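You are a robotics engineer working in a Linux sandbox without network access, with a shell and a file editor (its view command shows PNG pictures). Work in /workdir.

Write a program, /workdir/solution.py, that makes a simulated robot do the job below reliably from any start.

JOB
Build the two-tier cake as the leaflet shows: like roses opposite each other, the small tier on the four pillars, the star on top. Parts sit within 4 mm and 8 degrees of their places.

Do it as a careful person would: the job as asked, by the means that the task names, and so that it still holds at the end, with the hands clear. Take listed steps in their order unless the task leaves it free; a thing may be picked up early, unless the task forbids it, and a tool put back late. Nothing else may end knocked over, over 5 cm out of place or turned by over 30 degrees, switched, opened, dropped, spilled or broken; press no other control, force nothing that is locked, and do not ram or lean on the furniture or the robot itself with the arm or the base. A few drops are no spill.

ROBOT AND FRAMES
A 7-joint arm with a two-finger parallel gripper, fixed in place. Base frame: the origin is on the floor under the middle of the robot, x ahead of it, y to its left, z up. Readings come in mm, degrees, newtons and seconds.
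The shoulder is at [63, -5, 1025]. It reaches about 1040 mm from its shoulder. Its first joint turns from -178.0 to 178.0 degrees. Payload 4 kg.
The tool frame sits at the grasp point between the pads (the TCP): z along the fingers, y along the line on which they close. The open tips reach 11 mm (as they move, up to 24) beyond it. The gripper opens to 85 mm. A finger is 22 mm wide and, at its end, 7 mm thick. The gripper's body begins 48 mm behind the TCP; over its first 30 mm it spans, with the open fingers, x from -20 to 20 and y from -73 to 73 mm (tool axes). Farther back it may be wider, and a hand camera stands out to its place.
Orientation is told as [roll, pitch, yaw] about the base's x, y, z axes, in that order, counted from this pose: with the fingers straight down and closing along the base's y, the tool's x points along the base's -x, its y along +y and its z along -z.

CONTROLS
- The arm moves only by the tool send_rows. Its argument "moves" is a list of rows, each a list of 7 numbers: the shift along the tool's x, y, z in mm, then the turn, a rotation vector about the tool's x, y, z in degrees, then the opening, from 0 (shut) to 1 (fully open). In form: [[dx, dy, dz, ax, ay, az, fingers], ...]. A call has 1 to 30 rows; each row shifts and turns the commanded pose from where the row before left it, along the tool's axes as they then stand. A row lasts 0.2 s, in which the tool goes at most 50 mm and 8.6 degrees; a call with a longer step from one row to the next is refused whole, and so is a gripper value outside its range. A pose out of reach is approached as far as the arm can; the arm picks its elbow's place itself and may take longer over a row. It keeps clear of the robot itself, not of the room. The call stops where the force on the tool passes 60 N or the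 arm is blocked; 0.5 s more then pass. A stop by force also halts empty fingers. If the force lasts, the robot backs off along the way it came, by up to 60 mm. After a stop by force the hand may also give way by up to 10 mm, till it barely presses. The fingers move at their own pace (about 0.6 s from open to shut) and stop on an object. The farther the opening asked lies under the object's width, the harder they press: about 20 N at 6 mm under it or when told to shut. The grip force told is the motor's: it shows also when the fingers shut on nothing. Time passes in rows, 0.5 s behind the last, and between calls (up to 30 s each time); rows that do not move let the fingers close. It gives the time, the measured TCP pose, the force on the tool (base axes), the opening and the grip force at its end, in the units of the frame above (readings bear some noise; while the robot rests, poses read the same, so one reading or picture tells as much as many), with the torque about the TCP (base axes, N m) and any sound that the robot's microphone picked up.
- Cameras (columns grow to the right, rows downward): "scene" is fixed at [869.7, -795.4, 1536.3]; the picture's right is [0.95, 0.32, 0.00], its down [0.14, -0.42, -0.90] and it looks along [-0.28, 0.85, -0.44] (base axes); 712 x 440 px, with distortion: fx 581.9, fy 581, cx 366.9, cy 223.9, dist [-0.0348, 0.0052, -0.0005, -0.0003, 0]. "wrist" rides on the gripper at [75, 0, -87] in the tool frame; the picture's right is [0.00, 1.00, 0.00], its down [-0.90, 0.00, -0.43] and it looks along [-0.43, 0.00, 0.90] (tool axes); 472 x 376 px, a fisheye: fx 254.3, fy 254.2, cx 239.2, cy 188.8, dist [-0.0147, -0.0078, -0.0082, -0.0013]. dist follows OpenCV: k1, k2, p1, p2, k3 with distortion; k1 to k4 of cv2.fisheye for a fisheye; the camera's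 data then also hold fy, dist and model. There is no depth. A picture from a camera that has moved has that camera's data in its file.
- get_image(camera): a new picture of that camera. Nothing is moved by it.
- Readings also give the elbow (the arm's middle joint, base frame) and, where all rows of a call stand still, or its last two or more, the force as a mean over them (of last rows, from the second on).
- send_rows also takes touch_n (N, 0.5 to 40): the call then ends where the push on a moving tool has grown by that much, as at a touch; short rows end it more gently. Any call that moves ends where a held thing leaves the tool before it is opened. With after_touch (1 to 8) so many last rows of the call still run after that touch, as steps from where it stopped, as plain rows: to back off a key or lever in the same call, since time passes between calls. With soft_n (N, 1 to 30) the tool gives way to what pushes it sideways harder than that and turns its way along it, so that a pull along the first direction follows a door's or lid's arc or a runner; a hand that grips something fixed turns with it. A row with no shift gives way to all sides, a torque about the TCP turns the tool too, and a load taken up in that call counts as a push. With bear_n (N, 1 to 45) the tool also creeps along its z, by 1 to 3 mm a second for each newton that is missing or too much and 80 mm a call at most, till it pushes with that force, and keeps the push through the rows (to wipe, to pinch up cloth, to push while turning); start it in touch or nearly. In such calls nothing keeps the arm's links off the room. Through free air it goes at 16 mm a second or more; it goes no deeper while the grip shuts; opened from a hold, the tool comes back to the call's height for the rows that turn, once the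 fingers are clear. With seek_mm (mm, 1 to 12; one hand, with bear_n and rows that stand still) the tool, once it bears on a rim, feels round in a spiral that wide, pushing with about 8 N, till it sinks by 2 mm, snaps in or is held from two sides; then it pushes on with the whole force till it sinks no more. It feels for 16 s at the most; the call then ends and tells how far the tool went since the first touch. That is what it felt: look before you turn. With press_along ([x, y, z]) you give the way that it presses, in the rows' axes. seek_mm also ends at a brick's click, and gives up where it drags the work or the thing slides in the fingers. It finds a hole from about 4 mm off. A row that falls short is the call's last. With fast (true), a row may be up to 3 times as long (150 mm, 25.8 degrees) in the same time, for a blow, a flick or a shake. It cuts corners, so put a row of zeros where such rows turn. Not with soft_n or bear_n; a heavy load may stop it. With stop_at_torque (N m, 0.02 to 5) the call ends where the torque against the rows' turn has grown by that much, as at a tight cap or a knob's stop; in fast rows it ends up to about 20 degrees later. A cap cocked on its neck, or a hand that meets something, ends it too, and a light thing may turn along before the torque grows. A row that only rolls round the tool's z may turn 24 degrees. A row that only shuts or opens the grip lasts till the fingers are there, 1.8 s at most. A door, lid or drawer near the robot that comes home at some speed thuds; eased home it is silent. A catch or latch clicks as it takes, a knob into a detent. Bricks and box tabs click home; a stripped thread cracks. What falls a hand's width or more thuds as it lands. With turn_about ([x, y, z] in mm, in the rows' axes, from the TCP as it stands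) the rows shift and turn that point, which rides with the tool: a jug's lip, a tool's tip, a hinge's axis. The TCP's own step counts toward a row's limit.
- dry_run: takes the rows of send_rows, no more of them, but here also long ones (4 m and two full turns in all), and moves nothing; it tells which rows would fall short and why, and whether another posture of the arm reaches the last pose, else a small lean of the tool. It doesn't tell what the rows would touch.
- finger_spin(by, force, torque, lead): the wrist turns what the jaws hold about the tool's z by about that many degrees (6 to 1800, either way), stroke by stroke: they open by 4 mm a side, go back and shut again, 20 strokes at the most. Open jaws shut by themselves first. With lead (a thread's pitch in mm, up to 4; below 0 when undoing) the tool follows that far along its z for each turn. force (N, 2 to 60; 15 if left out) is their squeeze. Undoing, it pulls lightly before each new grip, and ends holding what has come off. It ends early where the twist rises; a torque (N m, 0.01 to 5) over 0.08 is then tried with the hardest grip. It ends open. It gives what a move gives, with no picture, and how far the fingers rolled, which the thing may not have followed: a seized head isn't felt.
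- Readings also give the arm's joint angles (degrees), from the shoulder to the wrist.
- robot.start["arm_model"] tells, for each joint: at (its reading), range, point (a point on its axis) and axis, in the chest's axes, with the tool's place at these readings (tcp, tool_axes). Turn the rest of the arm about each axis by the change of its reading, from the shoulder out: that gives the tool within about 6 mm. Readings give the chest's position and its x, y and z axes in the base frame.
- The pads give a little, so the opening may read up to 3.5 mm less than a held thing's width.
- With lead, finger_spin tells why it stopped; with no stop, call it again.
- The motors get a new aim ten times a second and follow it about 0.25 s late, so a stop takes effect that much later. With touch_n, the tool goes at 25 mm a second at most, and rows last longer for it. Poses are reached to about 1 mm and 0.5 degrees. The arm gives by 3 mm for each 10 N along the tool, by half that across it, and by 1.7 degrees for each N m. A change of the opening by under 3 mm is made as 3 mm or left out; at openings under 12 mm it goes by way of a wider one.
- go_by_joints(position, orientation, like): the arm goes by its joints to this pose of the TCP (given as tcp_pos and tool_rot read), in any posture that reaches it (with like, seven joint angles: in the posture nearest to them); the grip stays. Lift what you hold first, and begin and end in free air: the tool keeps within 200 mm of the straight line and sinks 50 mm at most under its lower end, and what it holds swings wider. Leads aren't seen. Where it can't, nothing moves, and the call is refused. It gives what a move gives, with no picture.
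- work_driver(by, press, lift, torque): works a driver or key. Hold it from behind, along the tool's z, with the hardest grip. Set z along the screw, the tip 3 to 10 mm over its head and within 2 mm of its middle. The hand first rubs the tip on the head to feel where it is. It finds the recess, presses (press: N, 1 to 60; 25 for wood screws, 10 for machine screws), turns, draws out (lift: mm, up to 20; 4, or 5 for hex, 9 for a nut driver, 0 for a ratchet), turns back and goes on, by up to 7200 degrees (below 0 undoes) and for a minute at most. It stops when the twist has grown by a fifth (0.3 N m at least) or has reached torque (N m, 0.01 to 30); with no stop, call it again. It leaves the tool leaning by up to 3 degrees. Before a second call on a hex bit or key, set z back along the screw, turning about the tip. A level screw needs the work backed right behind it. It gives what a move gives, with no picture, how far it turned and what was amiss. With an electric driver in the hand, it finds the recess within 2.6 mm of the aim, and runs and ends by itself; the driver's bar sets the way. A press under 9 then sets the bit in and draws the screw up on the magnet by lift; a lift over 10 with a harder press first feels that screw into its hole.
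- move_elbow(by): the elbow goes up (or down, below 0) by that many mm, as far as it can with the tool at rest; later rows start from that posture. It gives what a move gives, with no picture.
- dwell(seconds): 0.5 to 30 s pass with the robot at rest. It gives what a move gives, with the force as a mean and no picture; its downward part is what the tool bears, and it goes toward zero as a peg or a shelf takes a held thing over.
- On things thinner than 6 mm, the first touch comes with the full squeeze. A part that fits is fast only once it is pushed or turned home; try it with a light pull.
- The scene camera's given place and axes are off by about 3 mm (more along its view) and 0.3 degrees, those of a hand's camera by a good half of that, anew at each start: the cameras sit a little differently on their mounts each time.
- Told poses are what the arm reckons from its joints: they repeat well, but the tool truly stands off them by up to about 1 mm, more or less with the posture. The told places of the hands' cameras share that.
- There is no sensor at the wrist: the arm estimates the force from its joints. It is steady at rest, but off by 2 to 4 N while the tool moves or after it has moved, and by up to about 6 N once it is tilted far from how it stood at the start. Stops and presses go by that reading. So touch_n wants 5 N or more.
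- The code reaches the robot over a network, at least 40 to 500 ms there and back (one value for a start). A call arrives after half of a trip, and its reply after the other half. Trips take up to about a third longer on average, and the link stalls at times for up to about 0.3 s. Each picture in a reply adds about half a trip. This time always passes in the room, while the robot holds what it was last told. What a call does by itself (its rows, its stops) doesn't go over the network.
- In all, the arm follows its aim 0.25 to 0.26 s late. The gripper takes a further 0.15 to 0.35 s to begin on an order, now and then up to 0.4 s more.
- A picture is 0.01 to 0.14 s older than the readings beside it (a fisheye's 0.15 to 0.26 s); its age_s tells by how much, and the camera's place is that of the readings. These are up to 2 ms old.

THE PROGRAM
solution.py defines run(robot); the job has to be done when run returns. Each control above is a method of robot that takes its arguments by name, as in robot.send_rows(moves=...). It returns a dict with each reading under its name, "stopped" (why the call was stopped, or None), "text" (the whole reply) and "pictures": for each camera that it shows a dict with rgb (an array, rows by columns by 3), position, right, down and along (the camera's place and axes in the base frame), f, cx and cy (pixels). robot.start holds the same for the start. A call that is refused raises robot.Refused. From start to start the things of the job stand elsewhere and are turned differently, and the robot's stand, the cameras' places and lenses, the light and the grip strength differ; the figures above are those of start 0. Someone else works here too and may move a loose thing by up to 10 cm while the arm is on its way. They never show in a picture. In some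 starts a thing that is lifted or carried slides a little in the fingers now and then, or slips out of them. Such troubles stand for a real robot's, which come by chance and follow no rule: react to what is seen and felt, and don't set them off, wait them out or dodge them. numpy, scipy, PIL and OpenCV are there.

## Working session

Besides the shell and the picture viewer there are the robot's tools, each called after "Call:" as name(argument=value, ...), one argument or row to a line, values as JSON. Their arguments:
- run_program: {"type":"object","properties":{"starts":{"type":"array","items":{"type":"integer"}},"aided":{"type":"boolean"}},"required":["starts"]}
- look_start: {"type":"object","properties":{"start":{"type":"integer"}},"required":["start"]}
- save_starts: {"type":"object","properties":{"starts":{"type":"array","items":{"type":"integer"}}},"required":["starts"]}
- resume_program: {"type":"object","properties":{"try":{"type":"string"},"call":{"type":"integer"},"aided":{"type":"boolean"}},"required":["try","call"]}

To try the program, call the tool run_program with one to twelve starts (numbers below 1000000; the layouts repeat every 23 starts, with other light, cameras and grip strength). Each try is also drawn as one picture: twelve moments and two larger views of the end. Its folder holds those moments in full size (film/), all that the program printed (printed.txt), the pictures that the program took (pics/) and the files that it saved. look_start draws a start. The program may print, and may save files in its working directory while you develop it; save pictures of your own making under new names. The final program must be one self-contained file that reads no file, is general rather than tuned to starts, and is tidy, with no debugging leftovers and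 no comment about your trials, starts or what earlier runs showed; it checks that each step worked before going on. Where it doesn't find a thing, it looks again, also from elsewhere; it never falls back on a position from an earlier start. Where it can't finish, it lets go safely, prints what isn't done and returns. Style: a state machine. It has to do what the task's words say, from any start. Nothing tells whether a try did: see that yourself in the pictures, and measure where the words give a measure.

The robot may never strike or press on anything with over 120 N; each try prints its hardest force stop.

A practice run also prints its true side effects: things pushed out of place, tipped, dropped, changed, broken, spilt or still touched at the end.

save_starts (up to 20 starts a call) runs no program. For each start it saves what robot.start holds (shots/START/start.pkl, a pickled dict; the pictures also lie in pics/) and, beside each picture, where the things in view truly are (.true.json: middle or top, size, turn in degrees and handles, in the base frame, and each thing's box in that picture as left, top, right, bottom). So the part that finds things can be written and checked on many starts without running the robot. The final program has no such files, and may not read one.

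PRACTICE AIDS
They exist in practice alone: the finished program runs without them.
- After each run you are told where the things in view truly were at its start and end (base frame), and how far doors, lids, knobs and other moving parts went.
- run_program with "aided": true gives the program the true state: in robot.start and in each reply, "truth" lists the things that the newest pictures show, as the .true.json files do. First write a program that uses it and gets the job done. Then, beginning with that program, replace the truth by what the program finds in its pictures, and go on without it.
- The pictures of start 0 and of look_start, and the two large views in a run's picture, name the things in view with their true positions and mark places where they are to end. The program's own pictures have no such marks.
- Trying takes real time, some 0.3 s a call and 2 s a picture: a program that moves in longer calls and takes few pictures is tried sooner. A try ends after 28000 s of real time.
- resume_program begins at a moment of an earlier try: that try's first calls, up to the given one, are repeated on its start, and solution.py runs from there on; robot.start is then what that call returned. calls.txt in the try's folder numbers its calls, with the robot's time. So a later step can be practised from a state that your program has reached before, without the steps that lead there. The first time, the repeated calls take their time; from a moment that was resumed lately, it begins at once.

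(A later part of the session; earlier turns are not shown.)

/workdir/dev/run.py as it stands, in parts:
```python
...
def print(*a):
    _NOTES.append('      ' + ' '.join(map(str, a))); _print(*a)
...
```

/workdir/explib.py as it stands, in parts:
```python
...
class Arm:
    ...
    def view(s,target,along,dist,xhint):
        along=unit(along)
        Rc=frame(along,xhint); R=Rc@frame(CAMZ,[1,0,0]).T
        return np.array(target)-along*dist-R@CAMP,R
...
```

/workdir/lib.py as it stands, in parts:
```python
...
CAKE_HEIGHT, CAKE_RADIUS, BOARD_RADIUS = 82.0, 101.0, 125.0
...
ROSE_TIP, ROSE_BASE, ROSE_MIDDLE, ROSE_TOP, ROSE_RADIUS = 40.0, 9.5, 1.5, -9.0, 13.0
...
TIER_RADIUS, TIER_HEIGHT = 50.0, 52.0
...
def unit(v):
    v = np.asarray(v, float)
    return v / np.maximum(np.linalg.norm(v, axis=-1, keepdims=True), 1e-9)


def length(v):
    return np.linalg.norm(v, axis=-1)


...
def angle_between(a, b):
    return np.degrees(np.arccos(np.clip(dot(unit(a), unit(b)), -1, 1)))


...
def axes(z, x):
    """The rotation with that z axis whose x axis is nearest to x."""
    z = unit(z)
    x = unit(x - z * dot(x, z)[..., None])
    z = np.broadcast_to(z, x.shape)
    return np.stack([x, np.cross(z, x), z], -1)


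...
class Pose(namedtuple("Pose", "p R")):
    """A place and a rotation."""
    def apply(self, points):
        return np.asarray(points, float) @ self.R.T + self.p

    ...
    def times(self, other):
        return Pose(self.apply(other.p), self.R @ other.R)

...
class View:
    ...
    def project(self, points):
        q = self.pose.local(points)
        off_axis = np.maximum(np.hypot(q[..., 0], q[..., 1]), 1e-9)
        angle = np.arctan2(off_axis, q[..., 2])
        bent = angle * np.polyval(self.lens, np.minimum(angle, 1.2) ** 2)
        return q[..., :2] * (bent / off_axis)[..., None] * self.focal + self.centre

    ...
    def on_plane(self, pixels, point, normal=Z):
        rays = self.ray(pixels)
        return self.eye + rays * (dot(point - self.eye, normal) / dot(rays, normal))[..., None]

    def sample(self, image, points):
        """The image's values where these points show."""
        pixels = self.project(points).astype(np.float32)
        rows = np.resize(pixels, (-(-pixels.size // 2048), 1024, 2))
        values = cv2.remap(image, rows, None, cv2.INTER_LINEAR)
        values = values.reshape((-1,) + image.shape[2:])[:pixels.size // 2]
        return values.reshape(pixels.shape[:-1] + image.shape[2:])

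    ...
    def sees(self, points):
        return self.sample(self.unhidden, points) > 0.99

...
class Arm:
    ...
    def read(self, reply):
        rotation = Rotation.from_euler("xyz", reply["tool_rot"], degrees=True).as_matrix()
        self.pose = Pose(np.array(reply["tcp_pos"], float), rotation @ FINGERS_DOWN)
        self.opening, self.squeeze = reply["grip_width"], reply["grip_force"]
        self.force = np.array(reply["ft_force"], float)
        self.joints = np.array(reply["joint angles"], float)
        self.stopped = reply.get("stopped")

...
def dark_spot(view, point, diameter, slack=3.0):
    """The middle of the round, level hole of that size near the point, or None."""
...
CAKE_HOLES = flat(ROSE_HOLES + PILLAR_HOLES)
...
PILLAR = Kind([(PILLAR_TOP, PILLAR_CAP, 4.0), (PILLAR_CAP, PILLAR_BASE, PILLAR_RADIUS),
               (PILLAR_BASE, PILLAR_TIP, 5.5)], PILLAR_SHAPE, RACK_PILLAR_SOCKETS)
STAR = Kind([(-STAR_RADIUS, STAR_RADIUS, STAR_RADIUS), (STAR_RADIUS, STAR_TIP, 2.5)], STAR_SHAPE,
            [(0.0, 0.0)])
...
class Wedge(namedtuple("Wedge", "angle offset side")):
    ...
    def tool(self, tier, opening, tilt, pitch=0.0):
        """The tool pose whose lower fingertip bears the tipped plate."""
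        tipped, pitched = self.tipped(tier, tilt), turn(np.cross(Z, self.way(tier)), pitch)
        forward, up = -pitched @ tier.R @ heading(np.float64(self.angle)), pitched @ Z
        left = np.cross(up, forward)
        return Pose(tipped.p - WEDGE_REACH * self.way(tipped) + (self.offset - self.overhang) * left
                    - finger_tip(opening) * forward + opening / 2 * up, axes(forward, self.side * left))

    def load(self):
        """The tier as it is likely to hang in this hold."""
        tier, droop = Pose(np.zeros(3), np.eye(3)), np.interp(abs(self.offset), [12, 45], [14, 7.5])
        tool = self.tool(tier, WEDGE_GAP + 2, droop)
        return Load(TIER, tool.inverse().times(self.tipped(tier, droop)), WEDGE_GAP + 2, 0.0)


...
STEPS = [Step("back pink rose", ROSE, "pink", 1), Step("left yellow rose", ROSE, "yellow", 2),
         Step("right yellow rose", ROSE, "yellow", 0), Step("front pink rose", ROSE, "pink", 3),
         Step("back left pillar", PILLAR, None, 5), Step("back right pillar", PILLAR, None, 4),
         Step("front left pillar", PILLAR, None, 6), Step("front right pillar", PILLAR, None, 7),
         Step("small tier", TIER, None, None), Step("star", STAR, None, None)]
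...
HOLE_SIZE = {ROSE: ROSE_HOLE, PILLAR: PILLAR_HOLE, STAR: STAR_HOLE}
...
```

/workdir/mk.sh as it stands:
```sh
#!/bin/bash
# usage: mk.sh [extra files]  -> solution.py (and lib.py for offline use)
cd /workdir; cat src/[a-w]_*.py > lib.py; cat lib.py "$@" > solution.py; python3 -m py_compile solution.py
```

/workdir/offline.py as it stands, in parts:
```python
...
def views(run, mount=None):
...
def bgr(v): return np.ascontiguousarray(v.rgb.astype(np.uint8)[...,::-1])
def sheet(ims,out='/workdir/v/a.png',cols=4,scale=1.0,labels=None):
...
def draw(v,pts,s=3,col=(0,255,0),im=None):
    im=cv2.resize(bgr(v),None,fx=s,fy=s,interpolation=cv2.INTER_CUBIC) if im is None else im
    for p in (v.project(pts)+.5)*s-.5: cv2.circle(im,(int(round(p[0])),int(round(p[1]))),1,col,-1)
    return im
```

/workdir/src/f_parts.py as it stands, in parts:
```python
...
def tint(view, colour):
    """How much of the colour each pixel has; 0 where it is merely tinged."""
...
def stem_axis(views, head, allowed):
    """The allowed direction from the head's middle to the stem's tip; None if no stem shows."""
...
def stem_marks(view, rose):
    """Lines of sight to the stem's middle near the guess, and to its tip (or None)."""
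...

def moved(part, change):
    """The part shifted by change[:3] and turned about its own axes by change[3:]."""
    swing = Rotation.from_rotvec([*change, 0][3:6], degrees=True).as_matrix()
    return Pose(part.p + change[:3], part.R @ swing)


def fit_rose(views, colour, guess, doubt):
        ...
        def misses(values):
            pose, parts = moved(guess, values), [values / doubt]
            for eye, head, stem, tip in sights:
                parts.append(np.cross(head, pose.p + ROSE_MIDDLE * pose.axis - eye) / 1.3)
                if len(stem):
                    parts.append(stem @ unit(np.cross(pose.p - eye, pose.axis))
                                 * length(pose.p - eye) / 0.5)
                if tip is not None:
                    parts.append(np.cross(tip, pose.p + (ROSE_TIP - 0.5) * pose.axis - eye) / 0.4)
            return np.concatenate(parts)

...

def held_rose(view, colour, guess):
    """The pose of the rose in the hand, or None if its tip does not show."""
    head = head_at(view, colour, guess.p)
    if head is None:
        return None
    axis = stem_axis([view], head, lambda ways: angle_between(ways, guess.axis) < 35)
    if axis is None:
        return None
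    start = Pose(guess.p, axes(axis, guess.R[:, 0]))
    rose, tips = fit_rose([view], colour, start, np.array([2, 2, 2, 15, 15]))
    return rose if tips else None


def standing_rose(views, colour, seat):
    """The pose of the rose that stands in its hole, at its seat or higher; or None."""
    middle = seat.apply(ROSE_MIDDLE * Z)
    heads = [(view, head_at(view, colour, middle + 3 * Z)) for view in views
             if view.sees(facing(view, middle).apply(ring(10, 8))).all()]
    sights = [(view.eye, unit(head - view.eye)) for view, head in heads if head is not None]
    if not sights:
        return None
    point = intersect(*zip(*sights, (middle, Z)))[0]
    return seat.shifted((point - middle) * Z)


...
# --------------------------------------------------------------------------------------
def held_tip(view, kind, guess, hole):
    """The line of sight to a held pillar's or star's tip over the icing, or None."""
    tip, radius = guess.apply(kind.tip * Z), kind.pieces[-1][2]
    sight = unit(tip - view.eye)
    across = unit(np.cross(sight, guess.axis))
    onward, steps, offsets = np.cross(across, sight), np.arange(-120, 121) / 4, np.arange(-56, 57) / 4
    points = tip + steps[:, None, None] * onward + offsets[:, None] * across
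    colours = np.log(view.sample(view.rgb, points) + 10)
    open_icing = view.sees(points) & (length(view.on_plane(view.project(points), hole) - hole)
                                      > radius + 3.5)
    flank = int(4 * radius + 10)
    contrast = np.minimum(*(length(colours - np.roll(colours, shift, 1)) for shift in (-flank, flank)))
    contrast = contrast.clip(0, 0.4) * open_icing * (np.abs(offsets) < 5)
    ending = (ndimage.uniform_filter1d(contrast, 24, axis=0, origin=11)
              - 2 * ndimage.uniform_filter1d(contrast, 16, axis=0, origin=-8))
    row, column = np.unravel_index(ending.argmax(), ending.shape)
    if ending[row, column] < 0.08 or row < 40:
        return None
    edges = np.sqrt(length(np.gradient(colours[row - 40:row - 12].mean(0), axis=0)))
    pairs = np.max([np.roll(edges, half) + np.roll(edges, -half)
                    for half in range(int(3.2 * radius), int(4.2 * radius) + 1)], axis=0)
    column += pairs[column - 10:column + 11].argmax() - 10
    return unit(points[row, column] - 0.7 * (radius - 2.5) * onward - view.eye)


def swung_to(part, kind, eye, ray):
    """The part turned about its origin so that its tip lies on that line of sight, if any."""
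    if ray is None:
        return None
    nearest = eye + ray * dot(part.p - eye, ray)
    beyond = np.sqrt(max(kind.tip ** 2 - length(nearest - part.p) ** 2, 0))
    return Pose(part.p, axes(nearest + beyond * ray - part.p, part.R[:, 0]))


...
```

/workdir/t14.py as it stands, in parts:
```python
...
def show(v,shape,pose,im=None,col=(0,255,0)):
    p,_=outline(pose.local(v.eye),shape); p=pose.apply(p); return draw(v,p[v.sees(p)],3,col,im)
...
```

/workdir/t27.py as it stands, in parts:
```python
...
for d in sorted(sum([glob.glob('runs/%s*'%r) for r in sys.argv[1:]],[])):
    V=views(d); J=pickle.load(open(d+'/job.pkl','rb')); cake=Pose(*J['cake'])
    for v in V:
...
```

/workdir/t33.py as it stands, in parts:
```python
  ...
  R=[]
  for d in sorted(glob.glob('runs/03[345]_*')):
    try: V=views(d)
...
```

View /workdir/v/a.png

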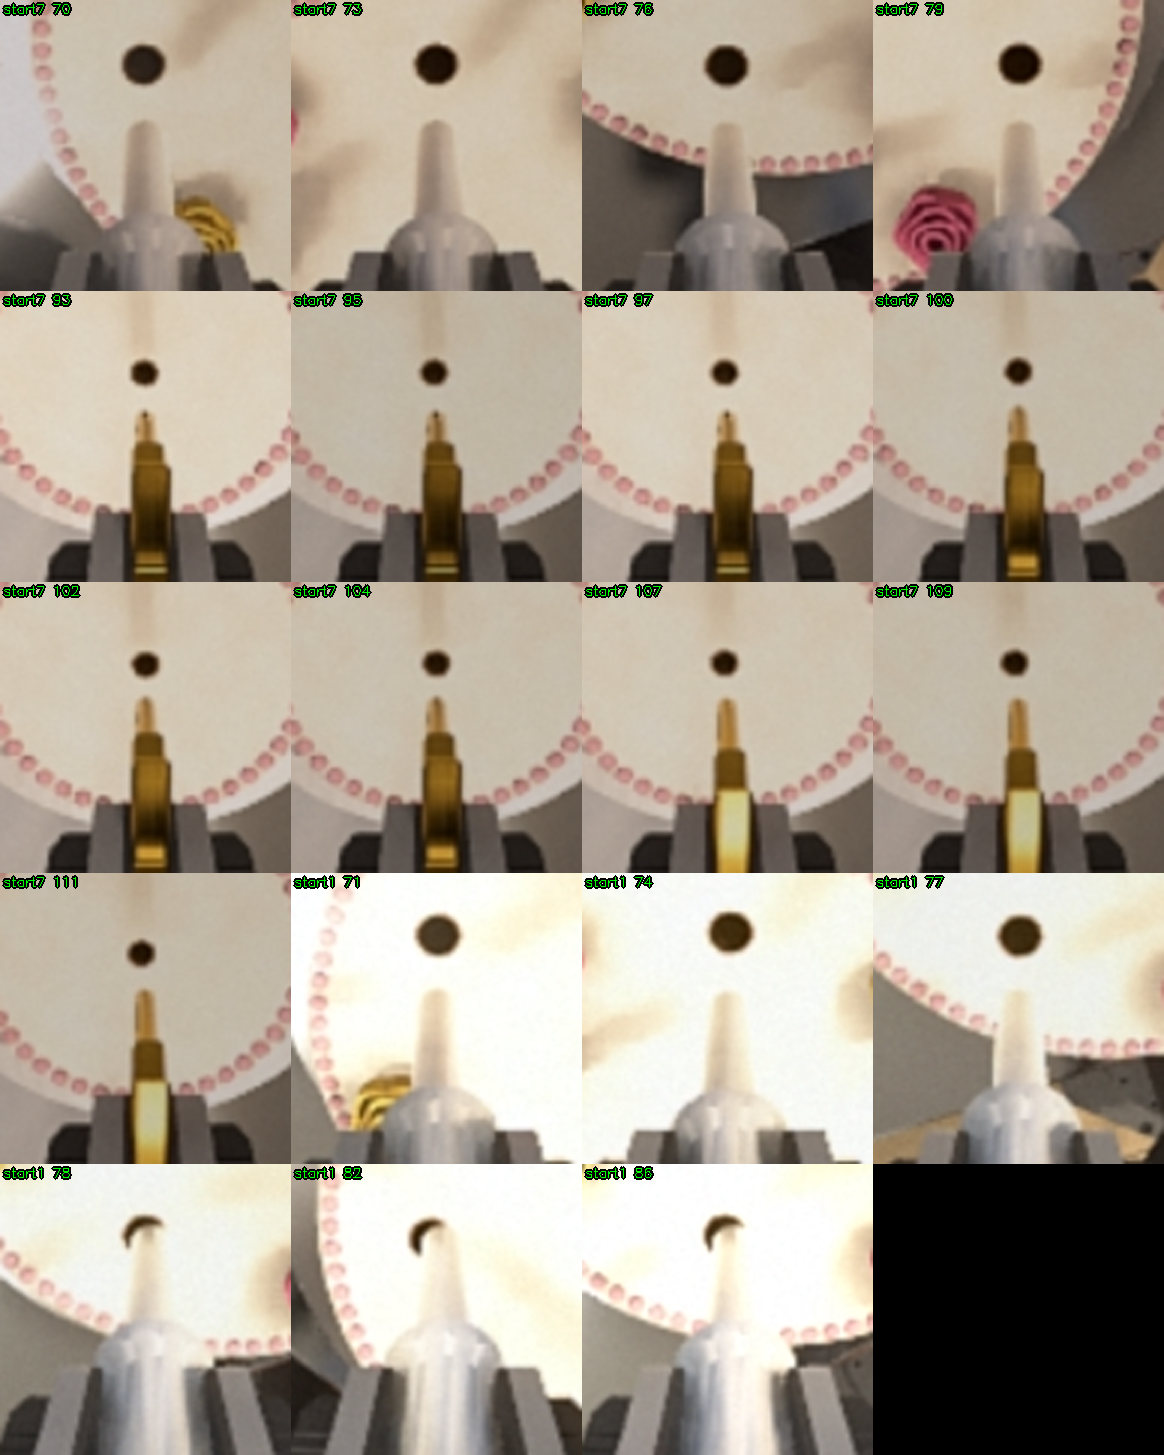

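```bash
cd /workdir && cp -r src src_035 && python3 - <<'EOF'
import re
p='src/f_parts.py'; s=open(p).read()
a=s.index('def held_rose('); b=s.index('def standing_rose(')
s=s[:a]+'''def stem_root(view, rose, mark):
    """The line of sight to where the stem, followed back from a mark on it, meets the head."""
    points = (view.eye + mark * length(rose.apply(25 * Z) - view.eye)
              - np.arange(0, 24, 0.25)[:, None] * rose.axis)
    amounts = view.sample(tint(view, "green"), points)
    return unit(points[(amounts < 0.4 * amounts[0]).argmax()] - view.eye)


def held_rose(view, guess):
    """The pose of the rose in the hand, from its stem alone; None if the tip does not show."""
    axis = stem_axis([view], guess.p, lambda ways: angle_between(ways, guess.axis) < 35)
    if axis is None:
        return None
    eye, rose = view.eye, Pose(guess.p, axes(axis, guess.R[:, 0]))
    stem, tip = stem_marks(view, rose)
    if tip is None:
        return None
    root = stem_root(view, rose, stem[len(stem) // 2])

    def misses(values):
        pose = moved(guess, values)
        rim = pose.apply((ROSE_BASE - 0.5) * Z) + ROSE_RADIUS * axes(pose.axis, eye - pose.p)[:, 0]
        return np.concatenate([values / [2, 2, 2, 15, 15], np.cross(root, rim - eye) / 0.5,
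                               *stem_misses(pose, eye, stem, tip)])

    return moved(guess, least_squares(misses, np.zeros(5), loss="soft_l1", f_scale=2.0).x)


'''+s[b:]
s=s.replace('''def moved(part, change):''','''def stem_misses(rose, eye, stem, tip):
    """How far the rose's stem and tip lie off these lines of sight, in units of their doubt."""
    if len(stem):
        yield stem @ unit(np.cross(rose.p - eye, rose.axis)) * length(rose.p - eye) / 0.5
    if tip is not None:
        yield np.cross(tip, rose.apply((ROSE_TIP - 0.5) * Z) - eye) / 0.4


def moved(part, change):''')
s=s.replace('''                parts.append(np.cross(head, pose.p + ROSE_MIDDLE * pose.axis - eye) / 1.3)
                if len(stem):
                    parts.append(stem @ unit(np.cross(pose.p - eye, pose.axis))
                                 * length(pose.p - eye) / 0.5)
                if tip is not None:
                    parts.append(np.cross(tip, pose.p + (ROSE_TIP - 0.5) * pose.axis - eye) / 0.4)
''','''                parts += [np.cross(head, pose.apply(ROSE_MIDDLE * Z) - eye) / 1.3,
                          *stem_misses(pose, eye, stem, tip)]
''')
a=s.index('def held_tip('); b=s.index('def swung_to(')
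s=s[:a]+'''def held_tip(view, kind, guess, hole, icing):
    """The line of sight to a held pillar's or star's tip near the hole, or None.

    icing is the middle and the radius of the plain ground against which it may show."""
    tip, radius = guess.apply(kind.tip * Z), kind.pieces[-1][2]
    sight = unit(tip - view.eye)
    across = unit(np.cross(sight, guess.axis))
    onward, steps, offsets = np.cross(across, sight), np.arange(-26, 20, 0.25), np.arange(-14, 14.1, 0.25)
    points = tip + steps[:, None, None] * onward + offsets[:, None] * across
    colours = np.log(view.sample(view.rgb, points) + 10)
    ground = view.on_plane(view.project(points), hole)
    flanks, middle = (-int(4 * radius + 10), int(4 * radius + 10)), np.abs(offsets) < 5
    plain = view.sees(points) & (length(ground - icing[0]) < icing[1])
    plain = plain[:, np.abs(offsets) < radius + 4].all(1)
    contrast = np.minimum(*(length(colours - np.roll(colours, flank, 1)) for flank in flanks))
    contrast = ndimage.uniform_filter(contrast.clip(0, 0.2), (1, 7)) * middle
    contrast *= length(ground - hole) > radius + 3.5
    ending = (ndimage.uniform_filter1d(contrast.max(1) * plain, 20, origin=9)
              - 2 * ndimage.uniform_filter1d(np.where(plain, contrast.max(1), 0.2), 16, origin=-8))
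    row = 44 + ending[44:-16].argmax()
    if ending[row] < 0.02:
        return None
    column = int(round(ndimage.center_of_mass(contrast[row - 16:row - 4] ** 2)[1]))
    edges = np.sqrt(length(np.gradient(colours[row - 28:row - 8].mean(0), axis=0)))
    pairs = np.max([np.roll(edges, half) + np.roll(edges, -half)
                    for half in range(int(3.0 * radius), int(4.2 * radius) + 1)], axis=0)
    column += pairs[column - 10:column + 11].argmax() - 10
    return unit(points[row, column] - 0.7 * (radius - 2.5) * onward - view.eye)


'''+s[b:]
open(p,'w').write(s)
EOF
./mk.sh; cat > t34.py <<'EOF'
from offline import *
import sys, importlib.util
old={}; exec(''.join(open(f).read() for f in sorted(glob.glob('src_035/[a-g]_*.py'))),old)
ims=[];lab=[]
for d in sorted(glob.glob('runs/03[345]_*'))+sorted(glob.glob('runs/04[2-9]_*')):
    try: V=views(d); J=pickle.load(open(d+'/job.pkl','rb'))
    except Exception: continue
    first={}
    for k,v in enumerate(V):
        if v.hold is None or not v.step or 'rose' in v.step or not v.tag.endswith('insert'): continue
        kind=STAR if v.step=='star' else PILLAR
        if V[k-1].tag.endswith('pick'): first[v.step]=v.hold
        if v.step not in first: continue
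        g=v.tool.times(first[v.step]); cake=Pose(*J['cake'])
        if kind is STAR: c=Pose(*J['tier']).p+TIER_HEIGHT*Z; hole=c; ic=(c,TIER_RADIUS-8)
        else: hole=cake.apply(CAKE_HOLES[[s for s in STEPS if s.name==v.step][0].hole]); ic=(cake.p,CAKE_RADIUS-8)
        hole=dark_spot(v,hole,HOLE_SIZE[kind],5.)
        if hole is None: continue
        r=held_tip(v,kind,g,hole,ic); ro=old['held_tip'](v,kind,g,hole); tip=g.apply(kind.tip*Z); s=unit(tip-v.eye); ac=unit(np.cross(s,g.axis)); on=np.cross(ac,s); L=length(tip-v.eye)
        f=lambda r: None if r is None else np.array([r@ac*L,r@on*L])
        print(d[5:],k,v.step[:14],f(r),f(ro))
        im=cv2.resize(bgr(v),None,fx=4,fy=4,interpolation=cv2.INTER_CUBIC)
        if r is not None: im=draw(v,np.array([v.eye+r*L]),4,(0,0,255),im)
        c=(v.project(tip)+.5)*4; ims.append(cv2.getRectSubPix(im,(110,130),(float(c[0]),float(c[1])))); lab.append(d[11:].replace('art','')+' %d'%k)
sheet(ims,cols=11,labels=lab)
EOF
python3 t34.py
```

```text
033_start0 17 back left pill [1.  0.1] [0.5 0.1]
033_start0 28 back right pil [0.2 0.9] [ 0.5 -0.1]
033_start0 39 front left pil [1.2 1.6] [1.  1.4]
033_start0 40 front left pil [1.  1.6] [1.  1.1]
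033_start0 50 front right pi [ 2.7 -0.8] [ 2.7 -0.8]
033_start0 51 front right pi [ 2.7 -0.8] [ 2.5 -0.8]
033_start0 76 star [-0.2  1. ] [-0.7  0.7]
033_start11 16 back left pill [-0.5 -0.3] [ 0.5 -0.1]
033_start11 27 back right pil [0.5 1.1] [0.5 0.9]
033_start11 38 front left pil [0.7 1.4] [0.5 1.4]
033_start11 49 front right pi [-0.7  3.4] [-0.7  3.4]
033_start11 50 front right pi [-0.5  3.4] [-0.5  3.4]
033_start11 76 star [-0.2  1.7] [-0.   1.5]
034_start2 74 back left pill [-1.5  1.6] [-1.7  1.4]
034_start2 77 back right pil [-1.   1.4] [-1.   1.1]
034_start2 80 front left pil [-2.   1.4] [-2.   1.4]
034_start2 81 front left pil [-2.2  1.1] [-3.2  0.9]
034_start2 84 front right pi [0.5 0.1] [ 0.5 -0.1]
034_start2 98 star [0. 3.] [-0.2  3. ]
034_start2 99 star [-0.   3.2] [-0.2  3. ]
034_start2 101 star [-0.   3.5] [-0.2  3. ]
034_start2 103 star [0.  3.5] [-0.2  3. ]
034_start2 105 star [-0.   3.7] [-0.2  3.5]
035_start1 71 back left pill [0.2 1.9] [-0.5  1.6]
035_start1 74 back right pil [0.2 1.1] [0.2 0.6]
035_start1 77 front left pil [-0.2  1.4] [ -2.2 -15.3]
035_start13 65 back left pill [1.2 1.6] [1.  0.6]
035_start13 68 back right pil [1.5 0.6] [1.2 0.1]
035_start13 71 front left pil [1.7 0.9] None
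035_start13 73 front left pil [2.  1.1] [1.7 0.9]
035_start13 76 front right pi [ 1.7 -1.1] [ 2.  -1.3]
035_start13 90 star [-0.   2.5] [-0.2  2.2]
035_start13 91 star [-0.   2.5] [-0.2  2.2]
035_start15 55 back left pill [-1.5 -0.8] [-1.7 -1.1]
035_start15 58 back right pil [-1.2  0.4] [-1.5 -0.1]
035_start15 61 front left pil [-1.  -0.1] [ -2.2 -13.1]
035_start15 62 front left pil [-1.  -4.6] [-0.7 -5.8]
035_start15 63 front left pil [-1.2 -0.1] [-0.7 -0.1]
035_start15 64 front left pil [-1.  -0.1] [ -2.7 -13.3]
035_start15 66 front left pil [4.  1.4] [-0.5 -5.1]
035_start15 67 front left pil [-0.5 -0.1] [ 0.  -0.1]
035_start15 68 front left pil [-0.7 -0.1] [-0.7 -0.3]
035_start15 71 front right pi [0.  0.6] [-0.  -0.1]
035_start15 85 star [0.  0.5] [0.  0.5]
035_start17 70 back left pill [1.5 2.4] [-1.2 -1.3]
035_start17 73 back right pil [0.7 4.1] [0.5 4.6]
035_start17 74 back right pil [0.2 3.9] [0.5 3.9]
035_start17 77 front left pil [-0.   1.9] [0.5 2.1]
035_start17 80 front right pi [-0.   2.4] [0.  1.9]
035_start17 97 star [-0. -2.] [-0.2 -2. ]
035_start17 98 star [-0.5 -1.7] [-0.2 -2. ]
035_start3 83 back left pill [0.2 0.1] [ 0.2 -0.3]
035_start3 86 back right pil [0.5 1.1] [0.7 0.9]
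035_start3 89 front left pil [1.5 0.9] [1.2 0.9]
035_start3 92 front right pi [ 1.7 -0.1] [ 1.7 -0.3]
035_start6 60 back left pill [1.2 1.6] [0.7 0.9]
035_start6 63 back right pil [1.2 1.4] [0.7 0.9]
035_start6 66 front left pil [0.5 0.9] [-2.2  0.9]
035_start6 69 front right pi [0.  1.9] [0.  1.1]
035_start6 83 star [0.7 1. ] [0.5 0.7]
035_start7 70 back left pill [-0.2  1.1] [-0.7  0.9]
035_start7 73 back right pil [-0.2  1.1] [-0.2  1.1]
035_start7 76 front left pil [-0.   0.1] [-1.2  0.1]
035_start7 79 front right pi [0.2 0.9] [-0.2  0.6]
035_start7 93 star [-0.5  2.2] None
035_start7 95 star [-0.5  2.2] None
035_start7 97 star [-0.5  2.2] None
035_start7 100 star [-0.2  3.5] None
035_start7 102 star [-0.2  3.5] None
035_start7 104 star [-0.2  3.5] None
035_start7 107 star [-0.   3.2] None
035_start7 109 star [0.  3.2] None
035_start7 111 star [-0.   3.2] None
```

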